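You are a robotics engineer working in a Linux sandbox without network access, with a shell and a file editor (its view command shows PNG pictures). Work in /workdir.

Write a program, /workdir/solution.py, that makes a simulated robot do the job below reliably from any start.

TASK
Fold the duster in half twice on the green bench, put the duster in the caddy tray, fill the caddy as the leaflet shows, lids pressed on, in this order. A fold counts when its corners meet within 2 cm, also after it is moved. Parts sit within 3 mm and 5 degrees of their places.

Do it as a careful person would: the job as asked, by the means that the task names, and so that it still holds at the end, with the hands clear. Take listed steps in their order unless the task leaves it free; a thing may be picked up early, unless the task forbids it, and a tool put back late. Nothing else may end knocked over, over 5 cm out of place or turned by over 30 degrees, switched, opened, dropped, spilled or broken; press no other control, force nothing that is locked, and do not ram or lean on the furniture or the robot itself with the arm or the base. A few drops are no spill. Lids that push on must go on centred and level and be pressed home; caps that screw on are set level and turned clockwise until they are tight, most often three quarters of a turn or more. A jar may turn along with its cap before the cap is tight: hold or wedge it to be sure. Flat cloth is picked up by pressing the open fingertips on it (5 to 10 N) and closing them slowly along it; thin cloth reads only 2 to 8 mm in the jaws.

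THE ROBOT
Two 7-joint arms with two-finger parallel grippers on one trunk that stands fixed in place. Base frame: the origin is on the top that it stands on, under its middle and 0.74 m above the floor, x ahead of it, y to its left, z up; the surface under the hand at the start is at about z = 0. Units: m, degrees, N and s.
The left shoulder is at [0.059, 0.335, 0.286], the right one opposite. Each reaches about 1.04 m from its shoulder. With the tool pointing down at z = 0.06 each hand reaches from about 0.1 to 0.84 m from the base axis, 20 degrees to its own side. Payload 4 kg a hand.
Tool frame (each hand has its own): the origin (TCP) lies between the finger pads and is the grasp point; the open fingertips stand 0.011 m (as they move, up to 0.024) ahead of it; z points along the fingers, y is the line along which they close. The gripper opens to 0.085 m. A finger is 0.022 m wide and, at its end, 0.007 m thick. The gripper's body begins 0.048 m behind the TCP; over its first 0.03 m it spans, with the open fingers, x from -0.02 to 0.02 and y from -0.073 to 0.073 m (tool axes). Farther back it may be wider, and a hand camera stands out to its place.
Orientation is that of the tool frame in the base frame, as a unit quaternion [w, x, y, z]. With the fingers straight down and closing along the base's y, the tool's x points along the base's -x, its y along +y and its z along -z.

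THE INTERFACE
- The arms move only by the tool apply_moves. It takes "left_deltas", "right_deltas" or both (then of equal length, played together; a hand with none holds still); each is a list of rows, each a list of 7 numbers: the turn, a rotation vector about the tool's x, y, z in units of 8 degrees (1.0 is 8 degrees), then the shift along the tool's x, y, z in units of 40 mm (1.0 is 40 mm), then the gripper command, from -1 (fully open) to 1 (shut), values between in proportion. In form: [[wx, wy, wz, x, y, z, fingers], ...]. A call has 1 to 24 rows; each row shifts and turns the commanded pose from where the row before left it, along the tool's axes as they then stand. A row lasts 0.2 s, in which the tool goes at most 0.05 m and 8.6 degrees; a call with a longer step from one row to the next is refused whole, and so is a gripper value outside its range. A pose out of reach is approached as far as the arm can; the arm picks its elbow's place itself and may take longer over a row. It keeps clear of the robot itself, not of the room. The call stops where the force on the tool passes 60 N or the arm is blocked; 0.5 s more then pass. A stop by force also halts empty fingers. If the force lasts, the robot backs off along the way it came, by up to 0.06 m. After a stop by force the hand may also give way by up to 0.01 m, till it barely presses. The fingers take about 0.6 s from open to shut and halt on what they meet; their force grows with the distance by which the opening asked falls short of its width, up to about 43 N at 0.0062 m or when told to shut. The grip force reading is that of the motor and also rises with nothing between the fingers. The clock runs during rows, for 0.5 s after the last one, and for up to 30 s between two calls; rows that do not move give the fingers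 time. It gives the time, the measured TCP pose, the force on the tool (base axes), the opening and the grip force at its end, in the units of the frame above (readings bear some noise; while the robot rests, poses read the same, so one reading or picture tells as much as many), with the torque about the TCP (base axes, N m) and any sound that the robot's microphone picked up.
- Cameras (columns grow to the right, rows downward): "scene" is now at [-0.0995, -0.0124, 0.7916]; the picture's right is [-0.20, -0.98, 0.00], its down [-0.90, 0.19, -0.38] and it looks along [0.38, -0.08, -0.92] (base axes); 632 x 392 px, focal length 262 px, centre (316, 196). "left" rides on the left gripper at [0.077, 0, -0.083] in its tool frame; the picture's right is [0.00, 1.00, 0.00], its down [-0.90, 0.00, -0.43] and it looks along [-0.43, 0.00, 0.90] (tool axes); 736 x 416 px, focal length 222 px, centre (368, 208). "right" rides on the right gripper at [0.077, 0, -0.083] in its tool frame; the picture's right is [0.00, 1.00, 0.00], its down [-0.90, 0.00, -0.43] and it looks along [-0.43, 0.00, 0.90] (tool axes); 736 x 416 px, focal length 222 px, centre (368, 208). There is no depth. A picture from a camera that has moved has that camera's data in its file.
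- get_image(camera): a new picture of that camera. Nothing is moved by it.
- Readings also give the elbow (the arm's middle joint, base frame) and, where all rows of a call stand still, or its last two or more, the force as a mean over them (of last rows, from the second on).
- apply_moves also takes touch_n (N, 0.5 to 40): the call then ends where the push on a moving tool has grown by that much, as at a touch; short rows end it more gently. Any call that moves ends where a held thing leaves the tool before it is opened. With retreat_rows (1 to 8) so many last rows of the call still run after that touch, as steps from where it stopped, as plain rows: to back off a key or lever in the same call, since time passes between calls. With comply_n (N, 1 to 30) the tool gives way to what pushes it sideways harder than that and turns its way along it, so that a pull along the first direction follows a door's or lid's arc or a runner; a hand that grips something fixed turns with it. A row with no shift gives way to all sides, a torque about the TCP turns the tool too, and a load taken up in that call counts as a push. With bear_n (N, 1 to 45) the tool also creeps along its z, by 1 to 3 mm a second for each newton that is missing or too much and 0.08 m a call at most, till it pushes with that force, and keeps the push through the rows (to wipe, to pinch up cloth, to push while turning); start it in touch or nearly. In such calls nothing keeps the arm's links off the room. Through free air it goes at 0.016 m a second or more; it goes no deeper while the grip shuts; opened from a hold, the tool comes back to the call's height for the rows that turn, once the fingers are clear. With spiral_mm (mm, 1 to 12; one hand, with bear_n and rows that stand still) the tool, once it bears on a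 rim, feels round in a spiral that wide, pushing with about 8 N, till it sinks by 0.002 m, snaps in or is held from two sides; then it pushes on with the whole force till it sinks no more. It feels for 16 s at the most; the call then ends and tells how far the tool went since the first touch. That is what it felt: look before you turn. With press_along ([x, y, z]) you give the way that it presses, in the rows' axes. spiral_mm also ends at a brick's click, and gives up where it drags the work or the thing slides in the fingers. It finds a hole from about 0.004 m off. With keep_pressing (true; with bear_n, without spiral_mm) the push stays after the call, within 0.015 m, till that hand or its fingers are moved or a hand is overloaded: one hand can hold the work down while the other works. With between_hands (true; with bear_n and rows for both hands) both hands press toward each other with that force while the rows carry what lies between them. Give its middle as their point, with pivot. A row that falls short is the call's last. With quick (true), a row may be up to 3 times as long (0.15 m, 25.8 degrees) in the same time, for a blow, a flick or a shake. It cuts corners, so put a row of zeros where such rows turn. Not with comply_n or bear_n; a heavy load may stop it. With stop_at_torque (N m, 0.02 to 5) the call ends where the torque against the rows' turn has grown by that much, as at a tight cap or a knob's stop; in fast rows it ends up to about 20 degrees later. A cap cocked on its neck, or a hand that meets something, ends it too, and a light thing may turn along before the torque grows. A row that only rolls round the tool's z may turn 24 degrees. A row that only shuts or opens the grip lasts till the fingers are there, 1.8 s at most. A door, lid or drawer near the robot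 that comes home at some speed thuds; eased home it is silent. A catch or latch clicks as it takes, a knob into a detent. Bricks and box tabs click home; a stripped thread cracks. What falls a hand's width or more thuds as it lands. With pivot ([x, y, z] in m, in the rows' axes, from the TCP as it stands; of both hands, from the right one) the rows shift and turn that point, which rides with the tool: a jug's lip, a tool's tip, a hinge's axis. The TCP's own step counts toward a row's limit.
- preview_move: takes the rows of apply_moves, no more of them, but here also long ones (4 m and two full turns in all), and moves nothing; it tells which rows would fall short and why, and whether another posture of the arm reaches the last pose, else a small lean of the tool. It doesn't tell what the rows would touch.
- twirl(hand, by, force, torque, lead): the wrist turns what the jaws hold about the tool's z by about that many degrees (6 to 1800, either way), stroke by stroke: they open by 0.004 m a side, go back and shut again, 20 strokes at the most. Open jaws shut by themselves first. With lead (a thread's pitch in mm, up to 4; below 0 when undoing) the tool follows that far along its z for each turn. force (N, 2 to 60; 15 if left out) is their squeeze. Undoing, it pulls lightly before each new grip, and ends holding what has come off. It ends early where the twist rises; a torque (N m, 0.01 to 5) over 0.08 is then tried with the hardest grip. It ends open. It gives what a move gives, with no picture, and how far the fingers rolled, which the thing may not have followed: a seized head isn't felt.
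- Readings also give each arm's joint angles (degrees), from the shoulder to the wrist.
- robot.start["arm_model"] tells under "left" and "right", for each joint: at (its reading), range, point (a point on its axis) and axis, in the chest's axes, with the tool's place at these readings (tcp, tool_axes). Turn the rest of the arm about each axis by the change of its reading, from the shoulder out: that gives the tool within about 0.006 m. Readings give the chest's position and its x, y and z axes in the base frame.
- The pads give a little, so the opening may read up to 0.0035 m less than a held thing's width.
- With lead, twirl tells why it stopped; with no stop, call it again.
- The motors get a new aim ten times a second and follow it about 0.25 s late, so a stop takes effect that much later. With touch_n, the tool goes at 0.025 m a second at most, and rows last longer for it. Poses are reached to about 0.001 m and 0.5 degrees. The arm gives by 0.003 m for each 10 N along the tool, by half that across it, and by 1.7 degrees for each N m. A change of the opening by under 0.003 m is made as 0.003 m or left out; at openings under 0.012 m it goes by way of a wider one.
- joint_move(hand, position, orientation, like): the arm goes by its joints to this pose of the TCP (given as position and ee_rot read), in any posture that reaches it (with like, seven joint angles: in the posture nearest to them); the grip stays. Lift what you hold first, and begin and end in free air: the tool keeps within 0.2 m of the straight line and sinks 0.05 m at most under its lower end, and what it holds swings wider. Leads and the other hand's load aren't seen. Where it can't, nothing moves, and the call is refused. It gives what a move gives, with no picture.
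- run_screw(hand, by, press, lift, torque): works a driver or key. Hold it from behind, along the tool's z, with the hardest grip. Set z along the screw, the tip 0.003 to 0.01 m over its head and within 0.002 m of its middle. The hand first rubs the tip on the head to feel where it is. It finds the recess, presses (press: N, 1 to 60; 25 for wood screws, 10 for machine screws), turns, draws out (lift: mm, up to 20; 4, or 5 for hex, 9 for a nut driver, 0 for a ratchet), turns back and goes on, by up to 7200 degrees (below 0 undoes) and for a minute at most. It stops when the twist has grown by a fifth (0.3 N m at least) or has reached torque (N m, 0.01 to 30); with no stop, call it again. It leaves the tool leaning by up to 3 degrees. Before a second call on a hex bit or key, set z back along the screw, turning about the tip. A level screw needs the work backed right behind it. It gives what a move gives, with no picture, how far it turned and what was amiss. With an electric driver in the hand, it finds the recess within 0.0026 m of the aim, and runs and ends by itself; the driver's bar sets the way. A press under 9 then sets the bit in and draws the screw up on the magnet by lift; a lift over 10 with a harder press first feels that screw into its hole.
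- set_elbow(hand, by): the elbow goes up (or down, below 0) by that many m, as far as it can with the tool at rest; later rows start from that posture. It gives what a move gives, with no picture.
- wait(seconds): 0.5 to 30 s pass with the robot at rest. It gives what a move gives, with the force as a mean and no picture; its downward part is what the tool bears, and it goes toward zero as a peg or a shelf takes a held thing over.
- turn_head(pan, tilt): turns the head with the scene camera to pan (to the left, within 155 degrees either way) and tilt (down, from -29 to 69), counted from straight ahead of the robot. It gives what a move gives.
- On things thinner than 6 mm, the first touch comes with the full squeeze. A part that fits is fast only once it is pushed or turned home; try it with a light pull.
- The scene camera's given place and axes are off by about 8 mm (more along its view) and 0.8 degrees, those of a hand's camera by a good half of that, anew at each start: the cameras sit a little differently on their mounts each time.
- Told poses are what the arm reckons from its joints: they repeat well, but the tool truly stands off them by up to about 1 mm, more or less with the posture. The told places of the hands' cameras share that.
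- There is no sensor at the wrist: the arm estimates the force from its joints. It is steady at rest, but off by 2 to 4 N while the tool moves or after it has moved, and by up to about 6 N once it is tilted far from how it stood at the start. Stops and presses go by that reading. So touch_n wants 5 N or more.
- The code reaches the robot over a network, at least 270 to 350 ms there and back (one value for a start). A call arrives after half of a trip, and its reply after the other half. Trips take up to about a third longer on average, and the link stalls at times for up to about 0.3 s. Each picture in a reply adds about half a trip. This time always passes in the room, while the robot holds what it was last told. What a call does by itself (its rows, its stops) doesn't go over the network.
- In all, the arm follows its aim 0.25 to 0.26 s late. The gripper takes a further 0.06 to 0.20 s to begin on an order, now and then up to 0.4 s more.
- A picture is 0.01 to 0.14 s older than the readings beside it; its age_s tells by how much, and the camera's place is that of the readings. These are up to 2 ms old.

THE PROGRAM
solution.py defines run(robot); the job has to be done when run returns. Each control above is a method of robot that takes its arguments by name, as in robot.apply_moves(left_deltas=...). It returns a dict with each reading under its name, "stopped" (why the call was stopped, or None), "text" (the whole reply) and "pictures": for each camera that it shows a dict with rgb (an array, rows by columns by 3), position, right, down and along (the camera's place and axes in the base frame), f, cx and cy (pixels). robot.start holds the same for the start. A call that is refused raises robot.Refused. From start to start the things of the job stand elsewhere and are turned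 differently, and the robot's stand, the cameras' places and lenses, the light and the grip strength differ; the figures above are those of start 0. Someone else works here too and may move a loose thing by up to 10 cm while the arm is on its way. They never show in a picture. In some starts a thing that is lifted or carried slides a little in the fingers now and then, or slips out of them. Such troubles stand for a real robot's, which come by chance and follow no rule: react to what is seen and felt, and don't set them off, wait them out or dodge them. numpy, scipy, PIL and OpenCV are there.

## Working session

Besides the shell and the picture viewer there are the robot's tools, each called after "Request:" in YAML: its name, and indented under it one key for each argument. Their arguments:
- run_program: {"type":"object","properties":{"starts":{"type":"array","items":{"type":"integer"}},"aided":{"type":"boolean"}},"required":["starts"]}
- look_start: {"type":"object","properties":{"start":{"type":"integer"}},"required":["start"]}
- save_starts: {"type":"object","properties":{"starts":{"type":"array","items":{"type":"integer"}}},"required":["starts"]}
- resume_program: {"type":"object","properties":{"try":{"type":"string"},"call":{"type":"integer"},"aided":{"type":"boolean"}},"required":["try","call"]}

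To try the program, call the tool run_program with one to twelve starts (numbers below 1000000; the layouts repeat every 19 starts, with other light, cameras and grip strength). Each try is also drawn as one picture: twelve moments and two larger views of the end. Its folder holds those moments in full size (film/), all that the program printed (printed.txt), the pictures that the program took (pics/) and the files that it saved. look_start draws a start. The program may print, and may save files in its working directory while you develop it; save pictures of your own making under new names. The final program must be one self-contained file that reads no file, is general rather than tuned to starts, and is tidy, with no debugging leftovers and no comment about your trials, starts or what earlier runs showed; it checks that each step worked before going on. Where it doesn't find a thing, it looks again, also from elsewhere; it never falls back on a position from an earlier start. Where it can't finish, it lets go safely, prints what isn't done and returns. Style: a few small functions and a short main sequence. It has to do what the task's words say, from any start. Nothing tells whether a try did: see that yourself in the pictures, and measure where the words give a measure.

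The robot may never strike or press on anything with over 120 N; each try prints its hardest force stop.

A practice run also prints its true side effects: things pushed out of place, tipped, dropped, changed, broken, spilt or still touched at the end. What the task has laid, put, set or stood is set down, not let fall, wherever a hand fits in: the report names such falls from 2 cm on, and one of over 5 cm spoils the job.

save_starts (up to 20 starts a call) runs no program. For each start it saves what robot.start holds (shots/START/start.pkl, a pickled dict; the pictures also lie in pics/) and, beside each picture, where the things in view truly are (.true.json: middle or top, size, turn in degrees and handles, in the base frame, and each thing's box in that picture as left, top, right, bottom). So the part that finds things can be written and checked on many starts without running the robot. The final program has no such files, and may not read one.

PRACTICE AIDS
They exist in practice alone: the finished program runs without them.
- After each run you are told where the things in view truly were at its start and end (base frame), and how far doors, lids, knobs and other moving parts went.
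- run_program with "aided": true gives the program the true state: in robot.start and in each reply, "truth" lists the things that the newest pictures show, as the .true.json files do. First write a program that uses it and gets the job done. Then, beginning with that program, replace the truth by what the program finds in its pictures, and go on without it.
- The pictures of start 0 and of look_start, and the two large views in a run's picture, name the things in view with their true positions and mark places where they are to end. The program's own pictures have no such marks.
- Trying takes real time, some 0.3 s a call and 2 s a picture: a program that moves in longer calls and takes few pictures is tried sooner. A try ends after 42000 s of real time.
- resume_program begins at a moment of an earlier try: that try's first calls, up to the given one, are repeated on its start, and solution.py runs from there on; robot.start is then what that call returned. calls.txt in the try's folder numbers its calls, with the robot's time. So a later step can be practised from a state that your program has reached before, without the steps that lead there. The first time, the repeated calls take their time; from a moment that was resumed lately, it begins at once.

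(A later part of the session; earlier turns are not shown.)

```bash
cd /workdir; sed -i 's/box_distance(p, (0.115, -0.33, -1), (0.4, 0.27, 0.27)), (p - \[0.115, 0, 0\])/box_distance(p, (0.127, -0.32, -1), (0.4, 0.263, 0.27)), (p - [0.127, 0, 0])/' src/20_arm.py; python3 - <<'EOF'
s=open('dev/exp2.py').read()
a=s.index("def cloth(rig,c):")
new='''def arch(p,q,R0,R1,peak):
    s=np.array([.04,.25,.5,.75,.95,1]); hz=np.array([.17,.65,1,.7,.2,0])*peak+np.array([0,0,0,0,.01,.01])
    Rs=Slerp([0,1],Rotation.from_matrix([R0,R1]))(s).as_matrix()
    return [tip(xy0(p+(q-p)*a,z),R) for a,z,R in zip(s,hz,Rs)]
def cloth(rig,c):
    spread(rig,c); folds(rig,c)
def spread(rig,c):
    Ym=c[1]+.45
    rig.glide({h:[pose(xy0(rig.tool(h)[:3,3],.2),downward())] for h in HANDS})
    C=true_duster(rig); m=np.array(true_things(rig,'duster')[0]['centre'])
    b=unit(xy0(m-C[3]))
    yaw=near_yaw(bearing(b)-90,35)
    R=downward(yaw,0)
    RL,RR=downward(90,-40),downward(-90,-40)
    half=.125
    pull=[tip(xy0(C[3],.04),R),tip([c[0]+.12,Ym-.04,.06],downward(yaw+10,-10)),tip([c[0]+.17,Ym+.04,.07],downward(70,-25))]
    up=[tip([.55,Ym+.11,.18],downward(80,-35)),tip([.55,Ym+half,.31],RL)]
    pinch(rig,{'left':(C[3]+b*.014,R)},then={'left':pull+up})
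    rig.glide({'left':pull},.12)
    rig.travel('right',pose([c[0]-.0,Ym-.15,.15],downward(-140,-20)))
    C=true_duster(rig,'right','pulled'); m=np.array(true_things(rig,'duster')[0]['centre'])
    e=unit(xy0(C[3]-C[0])); b=turn(Z,45)@e
    y0=near_yaw(bearing(b)+90,-180)
    for dy,lean in ((0,-10),(20,-20),(40,-25)):
        upr=[tip([.46,Ym-.1,.18],downward((y0+dy-90)/2,-30)),tip([.55,Ym-half,.31],RR)]
        try:
            pinch(rig,{'right':(C[0]+b*.016,downward(y0+dy,lean))}); break
        except Trouble as t: log('cand',dy,t)
    look(rig,'right')
    rig.glide({'left':up,'right':upr},.12)
    true_duster(rig,'scene','hang'); info(rig,'left'); info(rig,'right')
    def both(x,z,lean,t=0): return {'left':tip([x,Ym+half,z],downward(90-t,lean)),'right':tip([x,Ym-half,z],downward(-90+t,lean))}
    way=[both(.57,.29,-40)]
    rig.glide({h:[w[h] for w in way] for h in HANDS},.08)
    way=[both(.54,.25,-40),both(.41,.12,-40),both(.27,.012,-35,0)]
    rig.glide({h:[w[h] for w in way] for h in HANDS},.12)
    true_duster(rig,'scene','laid'); look(rig,'left')
    release(rig,HANDS)
def folds(rig,c):
    C=overview(rig,c,'flat')
    if true_things(rig,'duster')[0]['lies_open']<.9: return
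    o=np.argsort(C[:,0]); near=sorted(o[:2],key=lambda i:-C[i,1]); far=sorted(o[2:],key=lambda i:-C[i,1])
    e=unit(xy0(C[near[0]]-C[near[1]])); d=unit(xy0(C[far].mean(0)-C[near].mean(0)))
    RL,RR=downward(bearing(e),-25),downward(bearing(-e),-10)
    P={'left':C[near[0]]-e*.012+d*.008,'right':C[near[1]]+e*.012+d*.008}
    Q={'left':C[far[0]]-e*.012-d*.012,'right':C[far[1]]+e*.012-d*.012}
    pinch(rig,{'left':(P['left'],RL),'right':(P['right'],RR)},.03)
    true_duster(rig,'left','pinched'); look(rig,'right')
    rig.glide({'left':arch(P['left'],Q['left'],RL,downward(bearing(e),-10),.12),'right':arch(P['right'],Q['right'],RR,turn(Y,-10)@RR,.12)},.1)
    true_duster(rig,'left','over'); look(rig,'right'); log('Q',Q)
    release(rig,HANDS)
    C=overview(rig,c,'fold1')
    log('gaps',norm(C[far]-C[near]))
    Lm=(C[near[0]]+C[far[0]])/2-d*.07; Rm=(C[near[1]]+C[far[1]])/2-d*.07
    R=downward(bearing(e)-90,0)
    pinch(rig,{'left':(Lm-e*.008,R)},.035)
    true_duster(rig,'left','pinched2')
    rig.glide({'left':arch(Lm-e*.008,Rm+e*.012,R,R,.12)},.1)
    true_duster(rig,'left','over2'); log('Q',Rm+e*.012)
    release(rig,['left'])
    C=overview(rig,c,'fold2')
'''
open('dev/exp2.py','w').write(s[:a]+new)
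s=open('dev/t_exp2.py').read()
s=s.replace("Ym=c[1]+.43","Ym=c[1]+.45").replace("[c[0]-.0,Ym-.06,0]","[c[0]-.0,Ym-.08,0]").replace("[c[0]+x,Ym+y,0] for x,y in((-.1,.14),(.18,.14),(.18,-.14),(-.1,-.14))","[x,Ym+y,0] for x,y in((.27,.14),(.55,.14),(.55,-.14),(.27,-.14))").replace("[c[0]+x,Ym+y,0] for x,y in((-.1,.14),(-.1,.14),(-.1,-.14),(-.1,-.14))","[x,Ym+y,0] for x,y in((.55,.14),(.55,.14),(.55,-.14),(.55,-.14))")
open('dev/t_exp2.py','w').write(s)
EOF
python3 dev/t_exp2.py 0 1 2 4; rm -f calls.pkl
```

```text
start 0 [ 0.415 -0.107  0.026]
[    0] Q {'left': array([0.538, 0.471, 0.   ]), 'right': array([0.538, 0.215, 0.   ])}
[    1] gaps [0.0, 0.0]
[    1] Q [0.48, 0.215, 0.0]
  t 113.41929906338407 41
start 1 [ 0.365 -0.157  0.026]
[    0] Q {'left': array([0.538, 0.421, 0.   ]), 'right': array([0.538, 0.165, 0.   ])}
[    0] gaps [0.0, 0.0]
[    1] Q [0.48, 0.165, 0.0]
  t 106.74047838099749 40
start 2 [ 0.415 -0.207  0.026]
[    0] Q {'left': array([0.538, 0.371, 0.   ]), 'right': array([0.538, 0.115, 0.   ])}
[    1] gaps [0.0, 0.0]
[    1] Q [0.48, 0.115, 0.0]
  t 111.11829776989649 41
start 4 [ 0.415 -0.157  0.026]
[    0] Q {'left': array([0.538, 0.421, 0.   ]), 'right': array([0.538, 0.165, 0.   ])}
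[    1] gaps [0.0, 0.0]
[    1] Q [0.48, 0.165, 0.0]
  t 107.44439867217073 40
```

```bash
cd /workdir; dev/build.sh dev/why.py dev/exp2.py
```

```text
(no output)
```

Request:
run_program:
  starts: [0,1,5]
  aided: true

```text
start 0: the program ran to its end; ended at 152 s after 57 calls; force stops 0; side effects: none; picture: runs/009_start0/film.png
truly, at the start (base frame, m): duster middle [0.365, 0.42, 0.017], its own corners [[0.29, 0.347, 0.012], [0.268, 0.432, 0.014], [0.429, 0.43, 0.001], [0.409, 0.327, 0.001]], 25% lying open; green bench top [0.375, -0.085, 0.0], turned 90.0 degrees; caddy tray top [0.415, -0.028, 0.018], turned 90.0 degrees; small oil bottle middle [0.147, -0.386, 0.015], turned -90.0 degrees; small cleaner bottle middle [0.269, -0.431, 0.015], turned 180.0 degrees; small cream bottle middle [0.278, -0.203, 0.053], turned 119.0 degrees; polish tin middle [0.195, 0.052, 0.022], turned -177.0 degrees; polish tin middle [0.272, -0.048, 0.026], turned 83.0 degrees; shine brush middle [0.187, -0.301, 0.023], turned 127.0 degrees; polish knob middle [0.357, -0.447, 0.014], turned -37.0 degrees; polish lid middle [0.466, -0.357, 0.017], turned 21.0 degrees; polish lid middle [0.201, -0.122, 0.016], turned -10.0 degrees; care caddy middle [0.415, -0.107, 0.026], turned -90.0 degrees; caddy board middle [0.365, -0.155, 0.006], turned -90.0 degrees; caddy leaflet middle [0.664, -0.065, 0.133], turned -93.0 degrees
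truly, at the end (base frame, m): duster middle [0.454, 0.321, 0.009], its own corners [[0.528, 0.259, 0.001], [0.498, 0.268, 0.001], [0.438, 0.381, 0.021], [0.461, 0.315, 0.035]], 24% lying open; green bench top [0.375, -0.085, 0.0], turned 90.0 degrees; caddy tray top [0.415, -0.028, 0.018], turned 90.0 degrees; small oil bottle middle [0.147, -0.386, 0.015], turned -90.0 degrees; small cleaner bottle middle [0.269, -0.431, 0.015], turned 180.0 degrees; small cream bottle middle [0.278, -0.203, 0.053], turned 119.0 degrees; polish tin middle [0.195, 0.052, 0.022], turned -177.0 degrees; polish tin middle [0.272, -0.048, 0.026], turned 83.0 degrees; shine brush middle [0.187, -0.301, 0.023], turned 127.0 degrees; polish knob middle [0.357, -0.447, 0.014], turned -37.0 degrees; polish lid middle [0.466, -0.357, 0.017], turned 21.0 degrees; polish lid middle [0.201, -0.122, 0.016], turned -10.0 degrees; care caddy middle [0.415, -0.107, 0.026], turned -90.0 degrees; caddy board middle [0.365, -0.155, 0.006], turned -90.0 degrees; caddy leaflet middle [0.664, -0.065, 0.133], turned -93.0 degrees; leather coin purse middle [0.405, 0.596, 0.008], turned -4.0 degrees
truly, parts that move: brown mailer right inner wall turns from 90 (shut) to 0 (open) degrees: 0 at the start, 0 to 0 on the way, 0 at the end; brown mailer right lid wing turns from 90 (shut) to 0 (open) degrees: 0 at the start, 0 to 0 on the way, 0 at the end; brown mailer right outer wall turns from 90 (shut) to 0 (open) degrees: -0 at the start, -0 to -0 on the way, -0 at the end; brown mailer right wall top turns from 90 (shut) to 0 (open) degrees: 0 at the start, 0 to 0 on the way, 0 at the end

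start 1: the program ran to its end; ended at 52 s after 25 calls; force stops 0; side effects: none; picture: runs/009_start1/film.png
truly, at the start (base frame, m): duster middle [0.391, 0.361, 0.022], its own corners [[0.322, 0.299, 0.005], [0.308, 0.387, 0.001], [0.439, 0.337, 0.025], [0.438, 0.268, 0.001]], 20% lying open; green bench top [0.325, -0.135, 0.0], turned 90.0 degrees; caddy tray top [0.365, -0.078, 0.018], turned 90.0 degrees; small oil bottle middle [0.414, -0.489, 0.015], turned 2.0 degrees; small cleaner bottle middle [0.264, -0.383, 0.053], turned -104.0 degrees; small cream bottle middle [0.31, -0.395, 0.053], turned -90.0 degrees; polish tin middle [0.184, 0.043, 0.021], turned -31.0 degrees; polish tin middle [0.175, -0.051, 0.026], turned -46.0 degrees; shine brush middle [0.185, -0.407, 0.028], turned -102.0 degrees; polish knob middle [0.26, -0.432, 0.035], turned 76.0 degrees; polish lid middle [0.192, -0.315, 0.017], turned -172.0 degrees; polish lid middle [0.178, -0.169, 0.017], turned -65.0 degrees; caddy leaflet middle [0.593, -0.259, 0.133], turned -90.0 degrees; care caddy middle [0.365, -0.157, 0.026], turned -90.0 degrees; caddy board middle [0.315, -0.205, 0.006], turned -90.0 degrees
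truly, at the end (base frame, m): duster middle [0.418, 0.422, 0.01], its own corners [[0.526, 0.51, 0.001], [0.445, 0.329, 0.001], [0.46, 0.543, 0.001], [0.261, 0.423, 0.015]], 42% lying open; green bench top [0.325, -0.135, 0.0], turned 90.0 degrees; caddy tray top [0.365, -0.078, 0.018], turned 90.0 degrees; small oil bottle middle [0.414, -0.489, 0.015], turned 2.0 degrees; small cleaner bottle middle [0.264, -0.383, 0.053], turned -104.0 degrees; small cream bottle middle [0.31, -0.395, 0.053], turned -90.0 degrees; polish tin middle [0.184, 0.043, 0.021], turned -31.0 degrees; polish tin middle [0.175, -0.051, 0.026], turned -46.0 degrees; shine brush middle [0.185, -0.407, 0.028], turned -102.0 degrees; polish knob middle [0.26, -0.432, 0.035], turned 76.0 degrees; polish lid middle [0.192, -0.315, 0.017], turned -172.0 degrees; polish lid middle [0.178, -0.169, 0.017], turned -65.0 degrees; care caddy middle [0.365, -0.157, 0.026], turned -90.0 degrees; caddy board middle [0.315, -0.205, 0.006], turned -90.0 degrees; caddy leaflet middle [0.593, -0.259, 0.133], turned -90.0 degrees; leather coin purse middle [0.355, 0.546, 0.008], turned -4.0 degrees
truly, parts that move: brown mailer right inner wall turns from 90 (shut) to 0 (open) degrees: 0 at the start, 0 to 0 on the way, 0 at the end; brown mailer right wall top turns from 90 (shut) to 0 (open) degrees: 0 at the start, 0 to 0 on the way, 0 at the end; brown mailer right outer wall turns from 90 (shut) to 0 (open) degrees: -0 at the start, -0 to -0 on the way, -0 at the end

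start 5: the program ran to its end; ended at 63 s after 27 calls; force stops 0; side effects: none; picture: runs/009_start5/film.png
truly, at the start (base frame, m): duster middle [0.403, 0.285, 0.016], its own corners [[0.307, 0.26, 0.001], [0.335, 0.347, 0.01], [0.473, 0.258, 0.001], [0.415, 0.185, 0.001]], 25% lying open; green bench top [0.375, -0.185, 0.0], turned 90.0 degrees; caddy tray top [0.415, -0.128, 0.018], turned 90.0 degrees; small oil bottle middle [0.269, -0.388, 0.053], turned 101.0 degrees; small cleaner bottle middle [0.571, -0.509, 0.015], turned -112.0 degrees; small cream bottle middle [0.47, -0.549, 0.015], turned -179.0 degrees; polish tin middle [0.208, -0.05, 0.026], turned -23.0 degrees; polish tin middle [0.192, -0.128, 0.021], turned -96.0 degrees; shine brush middle [0.194, -0.45, 0.025], turned 162.0 degrees; polish knob middle [0.315, -0.553, 0.014], turned -170.0 degrees; polish lid middle [0.228, -0.31, 0.017], turned 36.0 degrees; polish lid middle [0.25, -0.231, 0.017], turned 90.0 degrees; caddy leaflet middle [0.666, -0.244, 0.133], turned -91.0 degrees; care caddy middle [0.415, -0.207, 0.026], turned -90.0 degrees; caddy board middle [0.365, -0.255, 0.006], turned -90.0 degrees
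truly, at the end (base frame, m): duster middle [0.36, 0.266, 0.002], its own corners [[0.285, 0.127, 0.002], [0.525, 0.156, 0.004], [0.461, 0.443, 0.001], [0.267, 0.383, 0.02]], 83% lying open; green bench top [0.375, -0.185, 0.0], turned 90.0 degrees; caddy tray top [0.415, -0.128, 0.018], turned 90.0 degrees; small oil bottle middle [0.269, -0.388, 0.053], turned 101.0 degrees; small cleaner bottle middle [0.571, -0.509, 0.015], turned -112.0 degrees; small cream bottle middle [0.47, -0.549, 0.015], turned -179.0 degrees; polish tin middle [0.208, -0.05, 0.026], turned -23.0 degrees; polish tin middle [0.192, -0.128, 0.021], turned -96.0 degrees; shine brush middle [0.194, -0.45, 0.025], turned 162.0 degrees; polish knob middle [0.315, -0.553, 0.014], turned -170.0 degrees; polish lid middle [0.228, -0.31, 0.017], turned 36.0 degrees; polish lid middle [0.25, -0.231, 0.017], turned 90.0 degrees; care caddy middle [0.415, -0.207, 0.026], turned -90.0 degrees; caddy board middle [0.365, -0.255, 0.006], turned -90.0 degrees; caddy leaflet middle [0.666, -0.244, 0.133], turned -91.0 degrees; leather coin purse middle [0.405, 0.496, 0.008], turned -4.0 degrees
truly, parts that move: brown mailer right inner wall turns from 90 (shut) to 0 (open) degrees: 0 at the start, 0 to 0 on the way, 0 at the end; brown mailer right lid wing turns from 90 (shut) to 0 (open) degrees: 0 at the start, 0 to 0 on the way, 0 at the end; brown mailer right wall top turns from 90 (shut) to 0 (open) degrees: 0 at the start, 0 to 0 on the way, 0 at the end; brown mailer right outer wall turns from 90 (shut) to 0 (open) degrees: -0 at the start, -0 to -0 on the way, -0 at the end; brown mailer right front ear turns from 90 (shut) to 0 (open) degrees: -0 at the start, -0 to -0 on the way, -0 at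 the end; brown mailer right back ear turns from 90 (shut) to 0 (open) degrees: 0 at the start, 0 to 0 on the way, 0 at the end
```

```bash
cd /workdir; for s in 0 1 5; do echo == $s; cut -c1-230 runs/009_start$s/log.txt; done; ls runs/009_start0/pics/*.png | tr '\n' ' '; python3 dev/mont.py v/a.png 3 0.7 0 $(ls runs/009_start0/pics/*.png | tail -n +5)
```

```text
== 0
[    2]  call 2 t 2.1 duster [[0.29, 0.347, 0.012], [0.268, 0.432, 0.014], [0.429, 0.43, 0.001], [0.409, 0.327, 0.001]] 0.25 0.056
[   33] pinched left call 6 t 17.4 p [0.404, 0.3397, 0.0264] F [1.1, 1.2, 7.5] w 0.0019 g 12.1 J [-13.9, 36.2, -16.8, 125.4, 28.2, 21.9, 128.2]
[   63] pulled call 9 t 27.5 duster [[0.352, 0.287, 0.001], [0.284, 0.396, 0.003], [0.467, 0.414, 0.001], [0.585, 0.383, 0.064]] 0.41 0.084
[  101] pinched right call 13 t 40.3 p [0.3571, 0.306, 0.0251] F [0.0, -0.3, 8.3] w 0.0019 g 42.7 J [77.4, 72.0, 30.6, 37.6, -19.8, 73.2, -84.3]
[  136] hang call 17 t 47.7 duster [[0.551, 0.218, 0.304], [0.545, 0.226, 0.036], [0.596, 0.478, 0.077], [0.551, 0.469, 0.309]] 0.14 0.324
[  136]  left call 17 t 47.7 p [0.5506, 0.4836, 0.3294] F [0.4, -3.9, -1.3] w 0.0019 g 11.3 J [-46.2, 46.1, -26.9, 50.2, -17.6, 103.9, 111.8]
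[  136]  right call 17 t 47.7 p [0.55, 0.2022, 0.323] F [-0.1, 2.4, -0.3] w 0.0019 g 43.1 J [23.4, 44.7, -26.4, 53.8, -13.7, 59.3, 55.4]
[  165] laid call 20 t 55.1 duster [[0.272, 0.219, 0.011], [0.535, 0.24, 0.001], [0.483, 0.529, 0.001], [0.271, 0.47, 0.011]] 0.85 0.029
[  196] flat call 27 t 72.9 duster [[0.244, 0.209, 0.008], [0.532, 0.24, 0.001], [0.484, 0.529, 0.001], [0.261, 0.472, 0.031]] 0.9 0.031
[  257] pinched left call 32 t 93.8 p [0.2693, 0.47, 0.0288] F [0.0, -1.9, 10.4] w 0.0032 g 17.9 J [-66.6, 41.5, -21.0, 125.2, -2.4, 35.3, 143.8]
[  257] pinched right call 32 t 93.8 p [0.2536, 0.2212, 0.0254] F [1.9, -0.4, 8.0] w 0.0026 g 5.2 J [68.5, 49.2, -1.0, 88.2, -3.5, 32.8, 19.8]
[  260] pinched call 33 t 93.8 duster [[0.254, 0.211, 0.012], [0.523, 0.243, 0.001], [0.47, 0.532, 0.001], [0.267, 0.49, 0.022]] 0.84 0.031
[  301] over call 36 t 100.5 duster [[0.518, 0.239, 0.015], [0.506, 0.253, 0.001], [0.512, 0.545, 0.001], [0.472, 0.535, 0.033]] 0.44 0.033
[  306] Q {'left': array([0.47140003, 0.51498843, 0.001     ]), 'right': array([0.52094813, 0.24993845, 0.001     ])}
[  341] fold1 call 43 t 115.6 duster [[0.536, 0.249, 0.001], [0.506, 0.255, 0.001], [0.514, 0.544, 0.001], [0.503, 0.535, 0.011]] 0.47 0.028
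[  341] gaps [0.0174, 0.0306]
[  403] pinched left call 48 t 136.3 p [0.4403, 0.5213, 0.0268] F [1.7, 0.2, 9.1] w 0.0038 g 4.6 J [1.1, 46.0, 42.3, 111.6, 132.5, -41.3, 73.9]
[  407] pinched2 call 49 t 136.3 duster [[0.527, 0.257, 0.001], [0.498, 0.266, 0.001], [0.5, 0.551, 0.006], [0.498, 0.544, 0.01]] 0.44 0.032
[  442] over2 call 51 t 142.5 duster [[0.527, 0.255, 0.001], [0.498, 0.265, 0.001], [0.438, 0.376, 0.022], [0.462, 0.309, 0.037]] 0.24 0.044
[  442] Q [0.4528, 0.2521, 0.001]
[  463] fold2 call 57 t 151.1 duster [[0.528, 0.259, 0.001], [0.498, 0.268, 0.001], [0.438, 0.381, 0.021], [0.461, 0.315, 0.035]] 0.24 0.045
== 1
[    2]  call 2 t 1.5 duster [[0.322, 0.299, 0.005], [0.308, 0.387, 0.001], [0.439, 0.337, 0.025], [0.438, 0.268, 0.001]] 0.2 0.074
[   19] pinched left call 6 t 12.4 p [0.4315, 0.2799, 0.0257] F [-1.3, -0.2, 7.9] w 0.0023 g 28.3 J [-1.9, 37.6, -13.2, 119.8, 19.8, 24.6, 126.3]
[   52] pulled call 9 t 21.9 duster [[0.327, 0.284, 0.001], [0.306, 0.378, 0.001], [0.526, 0.371, 0.026], [0.536, 0.336, 0.068]] 0.28 0.082
[   57]   frame 0 [0.3316, 0.2999, 0.089] n 44 clear -0.0011 slack 17.0987 room 0.0059 4 other 0.0089 14 3 [0.2857, 0.3275, 0.3939] [0.1989, 0.402, 0.4265] [80.0, 69.0, 38.0, 35.0, -25.0, 83.0, -92.0]
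[   57]   frame 1 [0.3316, 0.2999, 0.029] n 42 clear 0.0051 slack 19.2321 room 0.0051 21 other 0.0372 14 3 [0.2857, 0.3276, 0.3339] [0.1989, 0.402, 0.4265] [68.0, 71.0, -9.0, 37.0, 19.0, 76.0, -108.0]
[   57] cand 0 the right arm has no clear way to [0.33 0.3  0.09]
[   60]   frame 0 [0.327, 0.2993, 0.0898] n 45 clear -0.0267 slack 29.5074 room -0.0261 5 other -0.0167 14 2 [0.2233, 0.3195, 0.3807] [0.1518, 0.3796, 0.3796] [87.0, 64.0, 33.0, 48.0, -10.0, 70.0, -80.0]
[   60]   frame 1 [0.327, 0.2993, 0.0298] n 45 clear -0.0097 slack 31.365 room -0.0004 4 other 0.0003 14 2 [0.2233, 0.3196, 0.3207] [0.1518, 0.3796, 0.3796] [82.0, 67.0, 18.0, 49.0, 4.0, 64.0, -88.0]
[   60] cand 20 the right arm has no clear way to [0.33 0.3  0.09]
[   64]   frame 0 [0.325, 0.2961, 0.0899] n 47 clear -0.0068 slack 46.1039 room -0.0047 5 other 0.0032 14 2 [0.196, 0.2757, 0.3704] [0.1518, 0.3796, 0.3796] [82.0, 56.0, 11.0, 64.0, 18.0, 52.0, -78.0]
[   64]   frame 1 [0.325, 0.2961, 0.0299] n 45 clear 0.0043 slack 47.4751 room 0.0057 21 other 0.0143 14 1 [0.196, 0.2757, 0.3104] [0.1048, 0.3571, 0.3327] [79.0, 60.0, 4.0, 65.0, 27.0, 48.0, -86.0]
[   64] cand 40 the right arm has no clear way to [0.33 0.3  0.09]
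[   83] hang call 15 t 31.2 duster [[0.553, 0.476, 0.034], [0.475, 0.334, 0.001], [0.611, 0.427, 0.099], [0.551, 0.421, 0.311]] 0.17 0.325
[   83]  left call 15 t 31.2 p [0.5505, 0.432, 0.329] F [-0.9, 0.7, 0.9] w 0.0023 g 28.6 J [-41.1, 40.7, -21.1, 58.9, -22.7, 98.7, 112.5]
[   83]  right call 15 t 31.2 p [0.5504, 0.1516, 0.3279] F [-0.3, 0.2, -0.4] w 0.0357 g 0.0 J [4.0, 51.7, -66.9, 61.4, 22.6, 58.2, 38.2]
[  110] laid call 18 t 38.6 duster [[0.525, 0.51, 0.001], [0.445, 0.329, 0.001], [0.46, 0.543, 0.001], [0.27, 0.421, 0.013]] 0.42 0.045
[  129] flat call 25 t 51.6 duster [[0.526, 0.51, 0.001], [0.445, 0.329, 0.001], [0.46, 0.543, 0.001], [0.261, 0.423, 0.015]] 0.42 0.045
== 5
[    2]  call 2 t 1.7 duster [[0.307, 0.26, 0.001], [0.335, 0.347, 0.01], [0.473, 0.258, 0.001], [0.415, 0.185, 0.001]] 0.25 0.05
[   20] pinched left call 6 t 12.3 p [0.4146, 0.1982, 0.0253] F [-0.1, 1.0, 8.1] w 0.0024 g 37.6 J [-8.5, 45.8, -42.4, 118.4, 53.5, 37.5, 102.1]
[   60] pulled call 9 t 23.1 duster [[0.394, 0.187, 0.001], [0.321, 0.275, 0.003], [0.509, 0.267, 0.001], [0.582, 0.279, 0.069]] 0.33 0.084
[  100] pinched right call 13 t 33.8 p [0.3982, 0.2047, 0.0267] F [-0.6, 1.7, 7.7] w 0.0015 g 37.7 J [56.1, 59.3, -13.7, 65.4, 26.2, 56.6, -96.5]
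[  130] hang call 17 t 41.0 duster [[0.563, 0.124, 0.296], [0.547, 0.135, 0.039], [0.593, 0.395, 0.085], [0.551, 0.36, 0.315]] 0.13 0.33
[  130]  left call 17 t 41.0 p [0.5508, 0.38, 0.3297] F [3.7, -5.6, -2.6] w 0.0024 g 37.9 J [-51.1, 44.9, -54.0, 65.0, -4.8, 89.1, 95.8]
[  130]  right call 17 t 41.0 p [0.5508, 0.1043, 0.3243] F [-1.5, 4.3, -0.1] w 0.0015 g 38.0 J [-3.9, 53.1, -74.9, 66.6, 27.9, 59.7, 36.9]
[  159] laid call 20 t 48.2 duster [[0.287, 0.122, 0.011], [0.528, 0.152, 0.004], [0.47, 0.441, 0.001], [0.269, 0.363, 0.016]] 0.84 0.031
[  181] flat call 27 t 62.0 duster [[0.285, 0.127, 0.002], [0.525, 0.156, 0.004], [0.461, 0.443, 0.001], [0.267, 0.383, 0.02]] 0.83 0.02
runs/009_start0/pics/000_left.png runs/009_start0/pics/000_right.png runs/009_start0/pics/000_scene.png runs/009_start0/pics/002_scene.png runs/009_start0/pics/012_right.png runs/009_start0/pics/019_right.png runs/009_start0/pics/023_scene.png runs/009_start0/pics/027_scene.png runs/009_start0/pics/028_left.png runs/009_start0/pics/036_left.png runs/009_start0/pics/045_left.png runs/009_start0/pics/046_right.png runs/009_start0/pics/049_left.png runs/009_start0/pics/050_right.png runs/009_start0/pics/058_left.png runs/009_start0/pics/066_left.png runs/009_start0/pics/068_left.png runs/009_start0/pics/075_left.png 
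```

View /workdir/v/a.png

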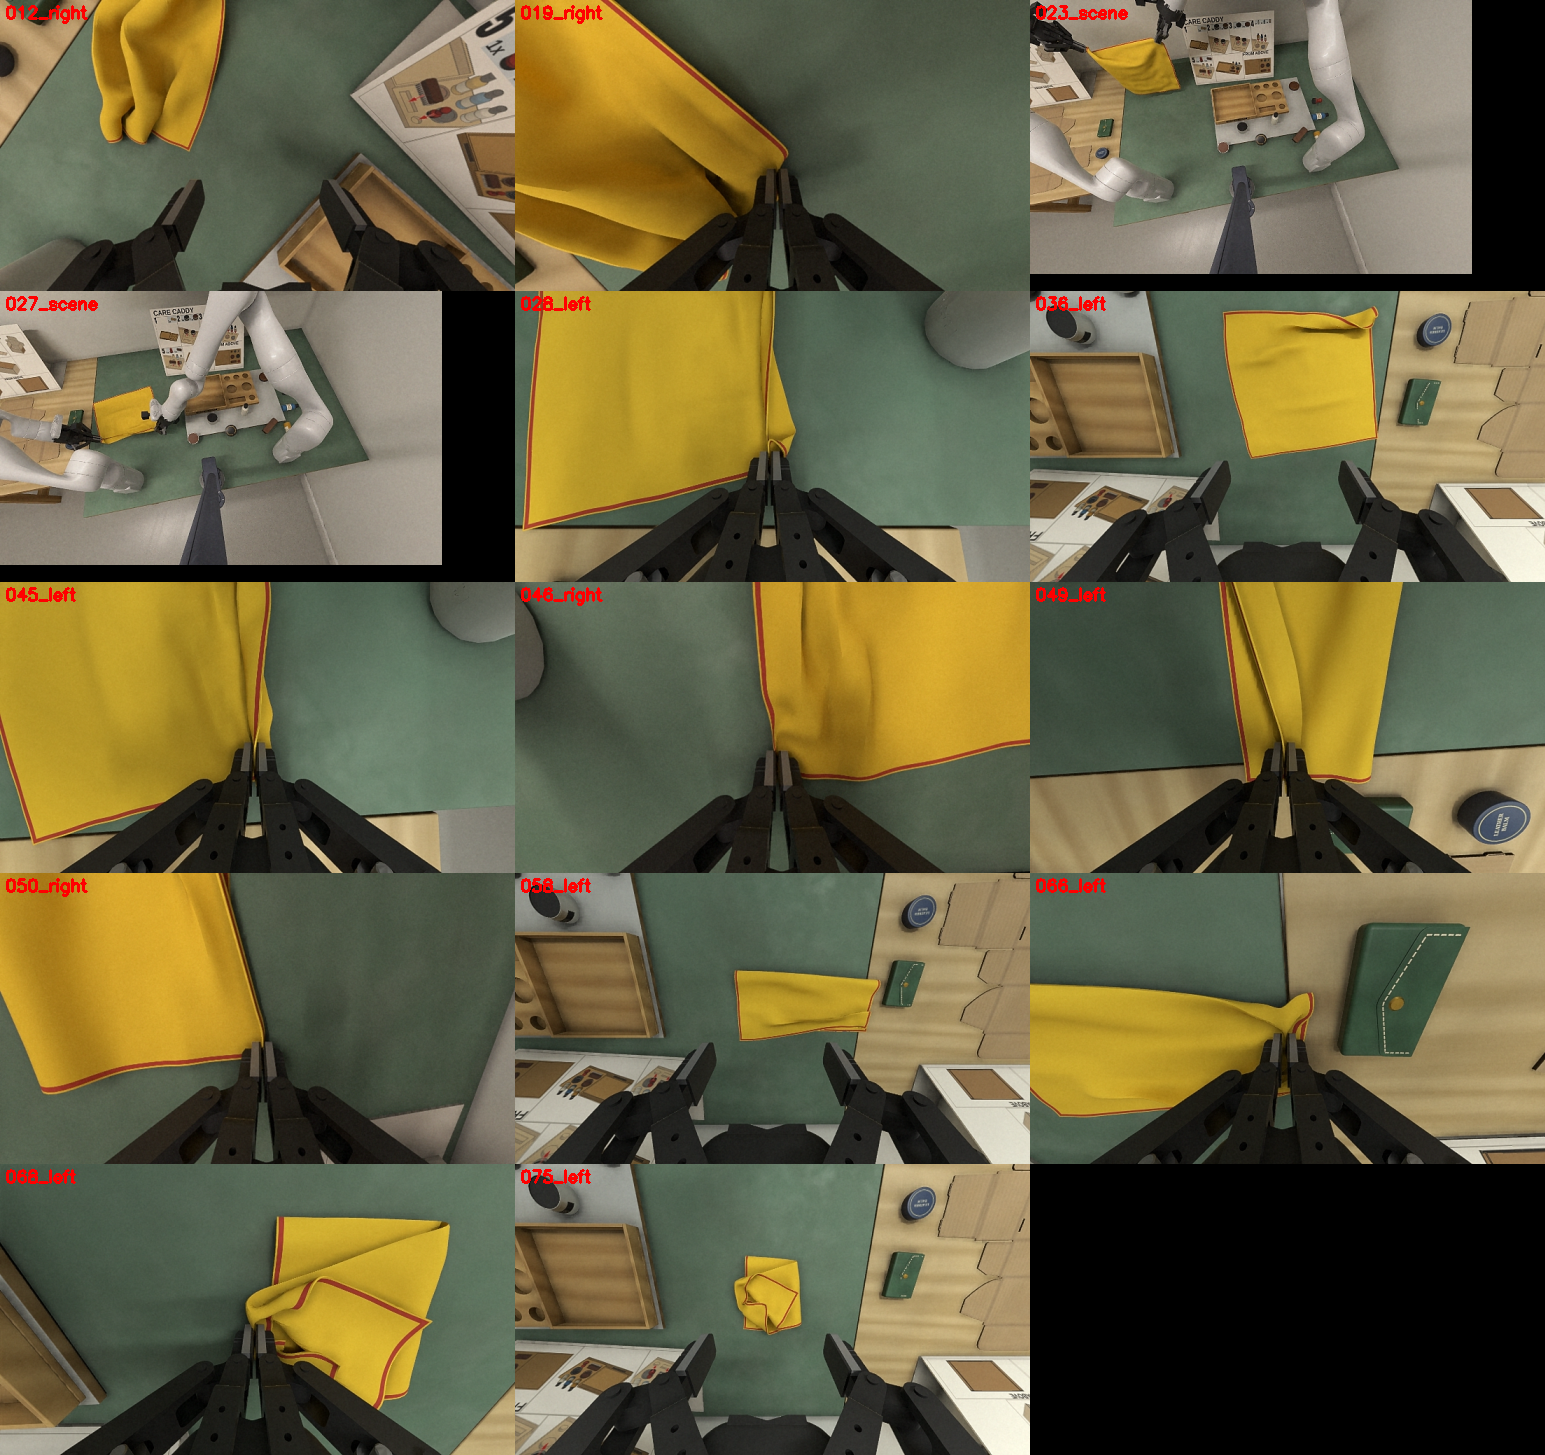

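```bash
cd /workdir; python3 - <<'EOF'
import sys; sys.path.insert(0,'dev')
from off import *
ns=load_src(); f=Fake(ns,0); a=f.arms['left']; P=a.points; n=np.linalg.norm
print(P.round(3)); print(n(P[3]-P[1]),n(P[5]-P[3]),n(P[6]-P[5]),n(a.tool[:3,3]-P[5]),np.degrees(a.low),np.degrees(a.high))
print((np.linalg.inv(a.tool)@np.c_[P,np.ones(7)].T).T[4:].round(4))
for s in range(0,19,3): f=Fake(ns,s); print(f.arms['left'].points[1].round(3),f.arms['right'].points[1].round(3),f.start['chest position'])
EOF
```

```text
[[0.06  0.33  0.158]
 [0.059 0.335 0.286]
 [0.119 0.349 0.487]
 [0.176 0.352 0.69 ]
 [0.34  0.234 0.635]
 [0.424 0.177 0.606]
 [0.424 0.177 0.439]]
0.4208359419061067 0.31445268324503134 0.16740005973714595 0.3095001615508464 [-175. -126. -175.    2. -175. -117. -175.] [175. 126. 175. 145. 175. 117. 175.]
[[ 8.430e-02  5.750e-02 -3.381e-01  1.000e+00]
 [-1.000e-04  2.000e-04 -3.095e-01  1.000e+00]
 [ 0.000e+00  0.000e+00 -1.421e-01  1.000e+00]]
[0.059 0.335 0.286] [ 0.061 -0.335  0.286] [-0.0002, 0.0001, 0.2858]
[0.06  0.335 0.286] [ 0.065 -0.328  0.286] [-0.0, -0.0001, 0.2858]
[0.064 0.333 0.286] [ 0.062 -0.335  0.286] [0.0001, -0.0002, 0.2859]
[0.06  0.335 0.286] [ 0.065 -0.33   0.286] [-0.0002, -0.0001, 0.2859]
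[0.062 0.335 0.286] [ 0.065 -0.329  0.286] [-0.0, -0.0, 0.2861]
[0.062 0.335 0.286] [ 0.065 -0.328  0.286] [0.0002, 0.0001, 0.2859]
[0.061 0.335 0.286] [ 0.057 -0.334  0.286] [0.0, 0.0001, 0.2859]
```

```bash
cd /workdir; python3 - <<'EOF'
s=open('src/10_geom.py').read()
s=s.replace('''def downward(yaw=0.0, lean=0.0):
    """Tool axes with the fingers down. The camera looks towards `yaw`; `lean` tips the fingers that way too."""
    return turn(Z, yaw) @ turn(Y, -lean) @ np.diag([-1.0, 1.0, -1.0])
''','''def level(point, height=0.0):
    return np.array([point[0], point[1], height])


def downward(yaw=0.0, lean=0.0, roll=0.0):
    """Tool axes with the fingers down. The camera looks towards `yaw`; `lean` tips the fingers that way too."""
    return Rotation.from_euler("ZXY", [yaw, roll, -lean], degrees=True).as_matrix() * [-1, 1, -1]
''')
open('src/10_geom.py','w').write(s)
s=open('src/20_arm.py').read()
s=s.replace('''    def balls(self, q, hand):
        """The moving links and the hand as balls: centres per posture, and radii."""
        tool, points, _ = self.forward(q)
        share = np.linspace(0, 1, 7)[:, None]
        links = [points[:, a, None] * (1 - share) + points[:, b, None] * share for a, b in ((1, 3), (3, 5), (5, 6))]
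        radii = np.r_[np.full(7, 0.06), np.linspace(0.06, 0.046, 7), np.linspace(0.05, 0.045, 7), hand[:, 3]]
        return np.concatenate(links + [apply(tool, hand[:, :3])], axis=1), radii
''','''    def elbow_up(self, tool):
        """Shoulder, elbow and wrist for a tool pose, with the elbow as high as it goes."""
        shoulder, wrist = self.points[1], apply(tool, (0, 0, -0.31))
        upper, fore = norm(self.points[[3, 5]] - self.points[[1, 3]])
        span, along = norm(wrist - shoulder), unit(wrist - shoulder)
        ahead = (upper ** 2 - fore ** 2 + span ** 2) / (2 * span)
        aside = unit(Z - along[2] * along) * np.sqrt(max(upper ** 2 - ahead ** 2, 0))
        return np.array([shoulder, shoulder + ahead * along + aside, wrist])


def arm_balls(joints, tool, hand):
    """The links from shoulder over elbow to wrist, and the hand, as balls: centres per posture, and radii."""
    ends = np.concatenate([joints, apply(tool, [(0, 0, -0.142)])], axis=1)
    share = np.linspace(0, 1, 7)[:, None]
    links = [ends[:, k, None] * (1 - share) + ends[:, k + 1, None] * share for k in range(3)]
    radii = np.r_[np.full(7, 0.06), np.linspace(0.06, 0.046, 7), np.linspace(0.05, 0.045, 7), hand[:, 3]]
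    return np.concatenate(links + [apply(tool, hand[:, :3])], axis=1), radii
''')
open('src/20_arm.py','w').write(s)
s=open('src/30_rig.py').read()
s=s.replace('''        return self.arms[hand].balls(q, np.vstack([hand_balls(opening), self.load[hand]]))
''','''        tool, points, _ = self.arms[hand].forward(q)
        return arm_balls(points[:, [1, 3, 5]], tool, np.vstack([hand_balls(opening), self.load[hand]]))
''')
s=s.replace('''    def follow(self, hand''','''    def stance(self, tips, yaws, leans, square=False):
        """Poses that put shut fingertips on given points, leaning as little off the wish as reach and room allow.

        Square hands keep both fingertips level. Also gives the worst shortfall, in metres."""
        hands, shut = list(tips), hand_balls(0.02)[16:]
        wish = np.array([(leans[h], 0.0) for h in hands])

        def poses(tilts):
            axes = [downward(yaws[h], *tilt) for h, tilt in zip(hands, tilts.reshape(-1, 2) * [1, not square])]
            return [pose(tips[h] - r[:, 2] * fingertip(0), r) for h, r in zip(hands, axes)]

        def shortfalls(tilts):
            bodies, short = [], []
            for hand, tool in zip(hands, poses(tilts)):
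                joints = self.arms[hand].elbow_up(tool)
                centres, radii = arm_balls(joints[None], tool[None], shut)
                span, above = norm(joints[2] - joints[0]), centres[0, :, 2] > 0.03
                room = (room_distance(centres[0], self.caddy[:3, 3]) - radii)[above].min()
                short += [span - 0.68, 0.295 - span, 0.012 - room]
                bodies += [centres, radii]
            return np.maximum(short + ([0.03 - ball_gap(*bodies)[0]] if len(hands) > 1 else []), 0)

        tilts = optimize.least_squares(lambda t: np.r_[t - wish.ravel(), 5000 * shortfalls(t)], wish.ravel(), max_nfev=40).x
        return dict(zip(hands, poses(tilts))), shortfalls(tilts).max()

    def follow(self, hand''')
s=s.replace("def follow(self, hand, q, frames, gap, opening=None):","def follow(self, hand, q, frames, gap, opening=None):")
open('src/30_rig.py','w').write(s)
EOF
sed -n 1,25p src/20_arm.py | grep -n finger | head -20
cat > dev/exp3.py <<'EOF'
def tip(point,R): return pose(np.array(point)-R[:,2]*.0245,R)
def near_yaw(yaw,ref): return ref+(yaw-ref+90)%180-90
def tips_of(rig,hands=HANDS): return {h:apply(rig.tool(h),(0,0,.0245)) for h in hands}
def st(rig,tips,yaws,leans,square=False):
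    F,bad=rig.stance(tips,yaws,leans,square)
    if bad>.008: log('  stance short',bad,{h:np.round(p,3).tolist() for h,p in tips.items()})
    return F
def pinch(rig,points,yaws,leans,opening=.03,bear=8):
    rig.jaws({h:opening for h in points})
    low=st(rig,{h:level(p,.003) for h,p in points.items()},yaws,leans,True)
    low={h:shifted(f,Z*.011*abs(f[2,0])) for h,f in low.items()}
    for h in points: rig.travel(h,shifted(low[h],Z*.05),low[h])
    rig.glide({h:[low[h]] for h in points},.08)
    g0=1-2*opening/.085
    rows=np.c_[np.zeros((13,6)),[g0,g0,g0,g0,*np.linspace(g0,1,8),1]]
    for h in points: rig.opening[h]=0
    rig.play({h:rows for h in points},bear_n=bear)
    for h in points: log('pinched',h,'call',rig.robot.n,'w',rig.width(h),'tip',tips_of(rig)[h],'z',rig.tool(h)[:3,2].round(2))
def carry(rig,ways,speed=.12):
    F=[st(rig,*w) for w in ways]
    rig.glide({h:[f[h] for f in F] for h in F[0]},speed)
def release(rig,hands,w=.025):
    rig.jaws({h:w for h in hands},3)
    rig.glide({h:[shifted(rig.tool(h),Z*.03),shifted(rig.tool(h),Z*.1)] for h in hands},.12)
def overview(rig,c,tag,p=None):
    rig.jaws({'left':.085})
    rig.travel('right',pose([c[0]-.0,c[1]+.03,.2],downward(-230,0)))
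    rig.travel('left',pose([.44,c[1]+.5,.24],downward(110,-15)))
    return true_duster(rig,'left',tag)
def run(robot):
    rig=Rig(Spy(robot)); c=np.array(true_things(rig,'care caddy')[0]['centre']); rig.caddy=pose(c)
    if hasattr(robot,'rig'): robot.rig=rig
    try: cloth(rig,c)
    except Trouble as e: log('TROUBLE',e); print('TROUBLE',e)
def edge_yaws(b): return {'left':b,'right':b-360}
def two(l,r): return {'left':l,'right':r}
def cloth(rig,c):
    spread(rig,c); fold1(rig,c); fold2(rig,c)
def spread(rig,c):
    Ym=c[1]+.46
    rig.glide({h:[pose(level(rig.tool(h)[:3,3],.2),downward())] for h in HANDS})
    C=true_duster(rig); m=np.array(true_things(rig,'duster')[0]['centre'])
    b=unit(level(m-C[3])); yaw=near_yaw(bearing(b)-90,35)
    pinch(rig,{'left':C[3]+b*.014},{'left':yaw},{'left':0},.035)
    carry(rig,[({'left':p},{'left':yaw},{'left':0}) for p in (level(C[3],.03),np.array([.55,c[1]+.31,.04]),np.array([.58,c[1]+.29,.008]))])
    release(rig,['left'])
    C=overview(rig,c,'pulled')
    e=unit(level(C[0]-C[3])); d=turn(Z,-90)@e; b=bearing(e)%360
    pinch(rig,two(C[0]-e*.012+d*.008,C[3]+e*.012+d*.008),edge_yaws(b),two(-15,10))
    true_duster(rig,'left','pinched'); look(rig,'right')
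    half=.135
    def both(x,y,z,b,lean,half=half): return two(np.array([x,y,z])+half*heading(b),np.array([x,y,z])-half*heading(b)),edge_yaws(b),two(-lean,lean*.7)
    m=(C[0]+C[3])/2; h0=norm(level(C[0]-C[3]))/2-.012
    carry(rig,[both(m[0],m[1],.04,b,15,h0),both(.5,Ym-.06,.17,(b+90)/2,25,(h0+half)/2),both(.56,Ym,.33,90,40),both(.6,Ym,.32,90,40)])
    true_duster(rig,'scene','hang')
    carry(rig,[both(.6,Ym,.28,90,40),both(.57,Ym,.24,90,40),both(.44,Ym,.11,90,35),both(.3,Ym,.012,90,25)])
    true_duster(rig,'left','laid'); look(rig,'right')
    release(rig,HANDS)
def arch(p,q,h0,peak):
    s=np.array([.25,.5,.75,.92,1]); hz=np.array([.8,1,.75,.3,0])*peak+np.array([0,0,0,.008,.008])
    return [level(p+(q-p)*a,z) for a,z in zip(s,hz)]
def fold1(rig,c):
    C=overview(rig,c,'flat')
    if true_things(rig,'duster')[0]['lies_open']<.85: raise Trouble('not flat')
    o=np.argsort(C[:,1]); rt=sorted(o[:2],key=lambda i:C[i,0]); lf=sorted(o[2:],key=lambda i:C[i,0])
    e=unit(level(C[rt[0]]-C[rt[1]])); d=turn(Z,-90)@e; b=bearing(e)%360; Y2=edge_yaws(b); L=two(-10,5)
    P=two(C[rt[0]]-e*.012+d*.008,C[rt[1]]+e*.012+d*.008)
    pinch(rig,P,Y2,L)
    true_duster(rig,'left','pinched'); look(rig,'right')
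    P=tips_of(rig)
    carry(rig,[({h:level(p+d*a,z) for h,p in P.items()},Y2,L) for a,z in ((0,.02),(-.02,.08),(-.02,.15))],.08)
    C=true_duster(rig,'left','raised'); look(rig,'right'); P=tips_of(rig)
    e=unit(level(C[lf[0]]-C[lf[1]])); Y2=edge_yaws(bearing(e)%360); d=turn(Z,-90)@e
    Q=two(C[lf[0]]-e*.012-d*.016,C[lf[1]]+e*.012-d*.016)
    carry(rig,[({h:level(P[h]+(Q[h]-P[h])*a,z) for h in P},Y2,L) for a,z in ((.3,.125),(.6,.085),(.85,.04),(1,.01))],.06)
    true_duster(rig,'left','over'); look(rig,'right'); log('tips',*tips_of(rig).values())
    release(rig,HANDS)
    rig.pairs=rt,lf
def fold2(rig,c):
    C=overview(rig,c,'fold1'); rt,lf=rig.pairs
    log('gaps',*(C[rt]-C[lf]))
    e=unit(level(C[lf[1]]-C[lf[0]])); d=e; e=turn(Z,90)@d; Y2=edge_yaws(bearing(e)); L=two(-30,5)
    A=(C[rt[0]]+C[lf[0]])/2; B=(C[rt[1]]+C[lf[1]])/2
    P=two(A-e*.016+d*.008,A-e*.132+d*.008)
    pinch(rig,P,Y2,L)
    true_duster(rig,'left','pinched2'); look(rig,'right')
    P=tips_of(rig); Q=two(B-e*.016-d*.016,B-e*.132-d*.016)
    carry(rig,[({h:level(P[h]+(Q[h]-P[h])*a,z) for h in P},Y2,L) for a,z in ((.03,.02),(.25,.08),(.5,.105),(.75,.08),(.92,.04),(1,.016))],.08)
    true_duster(rig,'left','over2'); look(rig,'right'); log('tips',*tips_of(rig).values())
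    release(rig,HANDS)
    C=overview(rig,c,'fold2'); log('gap',norm(C[:,None]-C).max())
EOF
cat > dev/t_exp3.py <<'EOF'
import sys; sys.path.insert(0,'/workdir/dev')
from off import *; from truth_tab import truth
for s in map(int,sys.argv[1:]):
    ns=load_src('/workdir/dev/why.py','/workdir/dev/exp3.py'); f=Fake(ns,s); T=truth(s); f.start['truth']=T
    c=np.array([t for t in T if t['name']=='care caddy'][0]['centre']); D=[t for t in T if t['name']=='duster'][0]; Ym=c[1]+.46
    ns['look']=lambda *a:None; ns['info']=lambda *a:None
    def td(rig,cam='scene',tag=''):
        D['lies_open']=1
        if tag=='pulled': return np.array([[.37,c[1]+.36,0],[0,0,0],[0,0,0],[.59,c[1]+.29,0]])
        if tag=='flat': return np.array([[x,Ym+y,0] for x,y in((.29,.15),(.59,.15),(.59,-.15),(.29,-.15))])
        if tag=='raised': return np.array([[x,Ym+y,0] for x,y in((.29,.02),(.59,.02),(.59,-.15),(.29,-.15))])
        if tag=='fold1': return np.array([[x,Ym+y,0] for x,y in((.29,.02),(.59,.02),(.59,.02),(.29,.02))])
        return np.array(D['own_corners'])
    ns['true_duster']=td
    print('start',s,c); ns['run'](f); print('  t',f.t,f.n)
EOF
time python3 dev/t_exp3.py 0 1 2; rm -f calls.pkl
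```

```text
6:def fingertip(opening):
7:    """How far the fingertips stand ahead of the TCP."""
13:    half, tip = opening / 2, fingertip(opening)
14:    finger = [(x, half + 0.004 + 0.12 * back, tip - 0.004 - back, 0.004 + 0.12 * back)
16:    finger += [(0, half + 0.014, tip - 0.045, 0.015), (0, 0.034 + half / 2, tip - 0.07, 0.017),
18:    finger = np.array(finger)
19:    return np.vstack([finger, finger * [1, -1, 1, 1], [(0, 0, -0.085, 0.039), (0, 0, -0.125, 0.042)]])
start 0 [ 0.415 -0.107  0.026]
[    0] pinched left call 5 w 0.0 tip [0.403, 0.3396, 0.003] z [-0.0, -0.0, -1.0]
[    0]   stance short 0.0192 {'left': [0.384, 0.257, 0.003], 'right': [0.581, 0.194, 0.003]}
[    0]   frame 0 [0.5731, 0.1968, 0.0798] n 46 clear -0.0006 slack 18.9474 room -0.0006 33 other 0.0179 20 33 [0.5277, 0.2112, 0.2135] [0.4458, 0.2269, 0.1799] [65.0, 71.0, 44.0, 37.0, -24.0, 72.0, -61.0]
[    0]   frame 1 [0.5731, 0.1968, 0.0298] n 43 clear -0.0109 slack 18.8087 room -0.0109 33 other 0.0006 18 33 [0.5099, 0.2169, 0.2161] [0.4458, 0.2269, 0.1799] [43.0, 77.0, -45.0, 37.0, 65.0, 76.0, -91.0]
[    0] TROUBLE the right arm has no clear way to [0.57 0.2  0.08]
TROUBLE the right arm has no clear way to [0.57 0.2  0.08]
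  t 36.76615634845773 14
start 1 [ 0.365 -0.157  0.026]
[    0] pinched left call 5 w 0.0 tip [0.4316, 0.2805, 0.003] z [-0.0, -0.0, -1.0]
   !! call 9 left clear -0.009 slack 22.3 reached True [-18.  47. -40.  90.   2.  43. 145.] [0.579 0.144 0.13 ]
   !! call 12 left clear -0.006 slack 23.0 reached True [-29.  14. -18. 107. -12.  58.  88.] [0.44  0.343 0.24 ]
[    0]   frame 0 [0.5743, 0.1464, 0.0796] n 46 clear -0.0131 slack 31.6585 room -0.0131 33 other 0.0298 20 33 [0.5357, 0.1587, 0.2157] [0.4416, 0.1783, 0.1819] [47.0, 61.0, -6.0, 50.0, 23.0, 64.0, -77.0]
[    0]   frame 1 [0.5743, 0.1464, 0.0296] n 43 clear -0.0131 slack 35.2969 room -0.0131 33 other 0.0067 11 16 [0.3948, 0.1334, 0.344] [0.3385, 0.2216, 0.3288] [71.0, 76.0, 68.0, 53.0, -54.0, 69.0, -43.0]
[    0] TROUBLE the right arm has no clear way to [0.57 0.15 0.08]
TROUBLE the right arm has no clear way to [0.57 0.15 0.08]
  t 36.89319080891579 14
start 2 [ 0.415 -0.207  0.026]
[    0] pinched left call 5 w 0.0 tip [0.4429, 0.2337, 0.003] z [-0.0, -0.0, -1.0]
[    0]   frame 0 [0.5734, 0.0967, 0.0797] n 46 clear -0.0025 slack 46.9782 room -0.0025 33 other 0.0295 20 46 [0.5297, 0.1106, 0.2141] [0.44, 0.1496, 0.1872] [61.0, 57.0, 30.0, 65.0, -10.0, 53.0, -57.0]
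[    0]   frame 1 [0.5734, 0.0967, 0.0297] n 44 clear -0.0114 slack 48.1981 room -0.0114 33 other 0.0117 18 46 [0.5126, 0.116, 0.217] [0.44, 0.1496, 0.1872] [57.0, 60.0, 21.0, 66.0, -1.0, 47.0, -64.0]
[    0] TROUBLE the right arm has no clear way to [0.57 0.1  0.08]
TROUBLE the right arm has no clear way to [0.57 0.1  0.08]
  t 35.00490246402517 14
real	0m1.314s
user	0m1.454s
sys	0m0.060s
```

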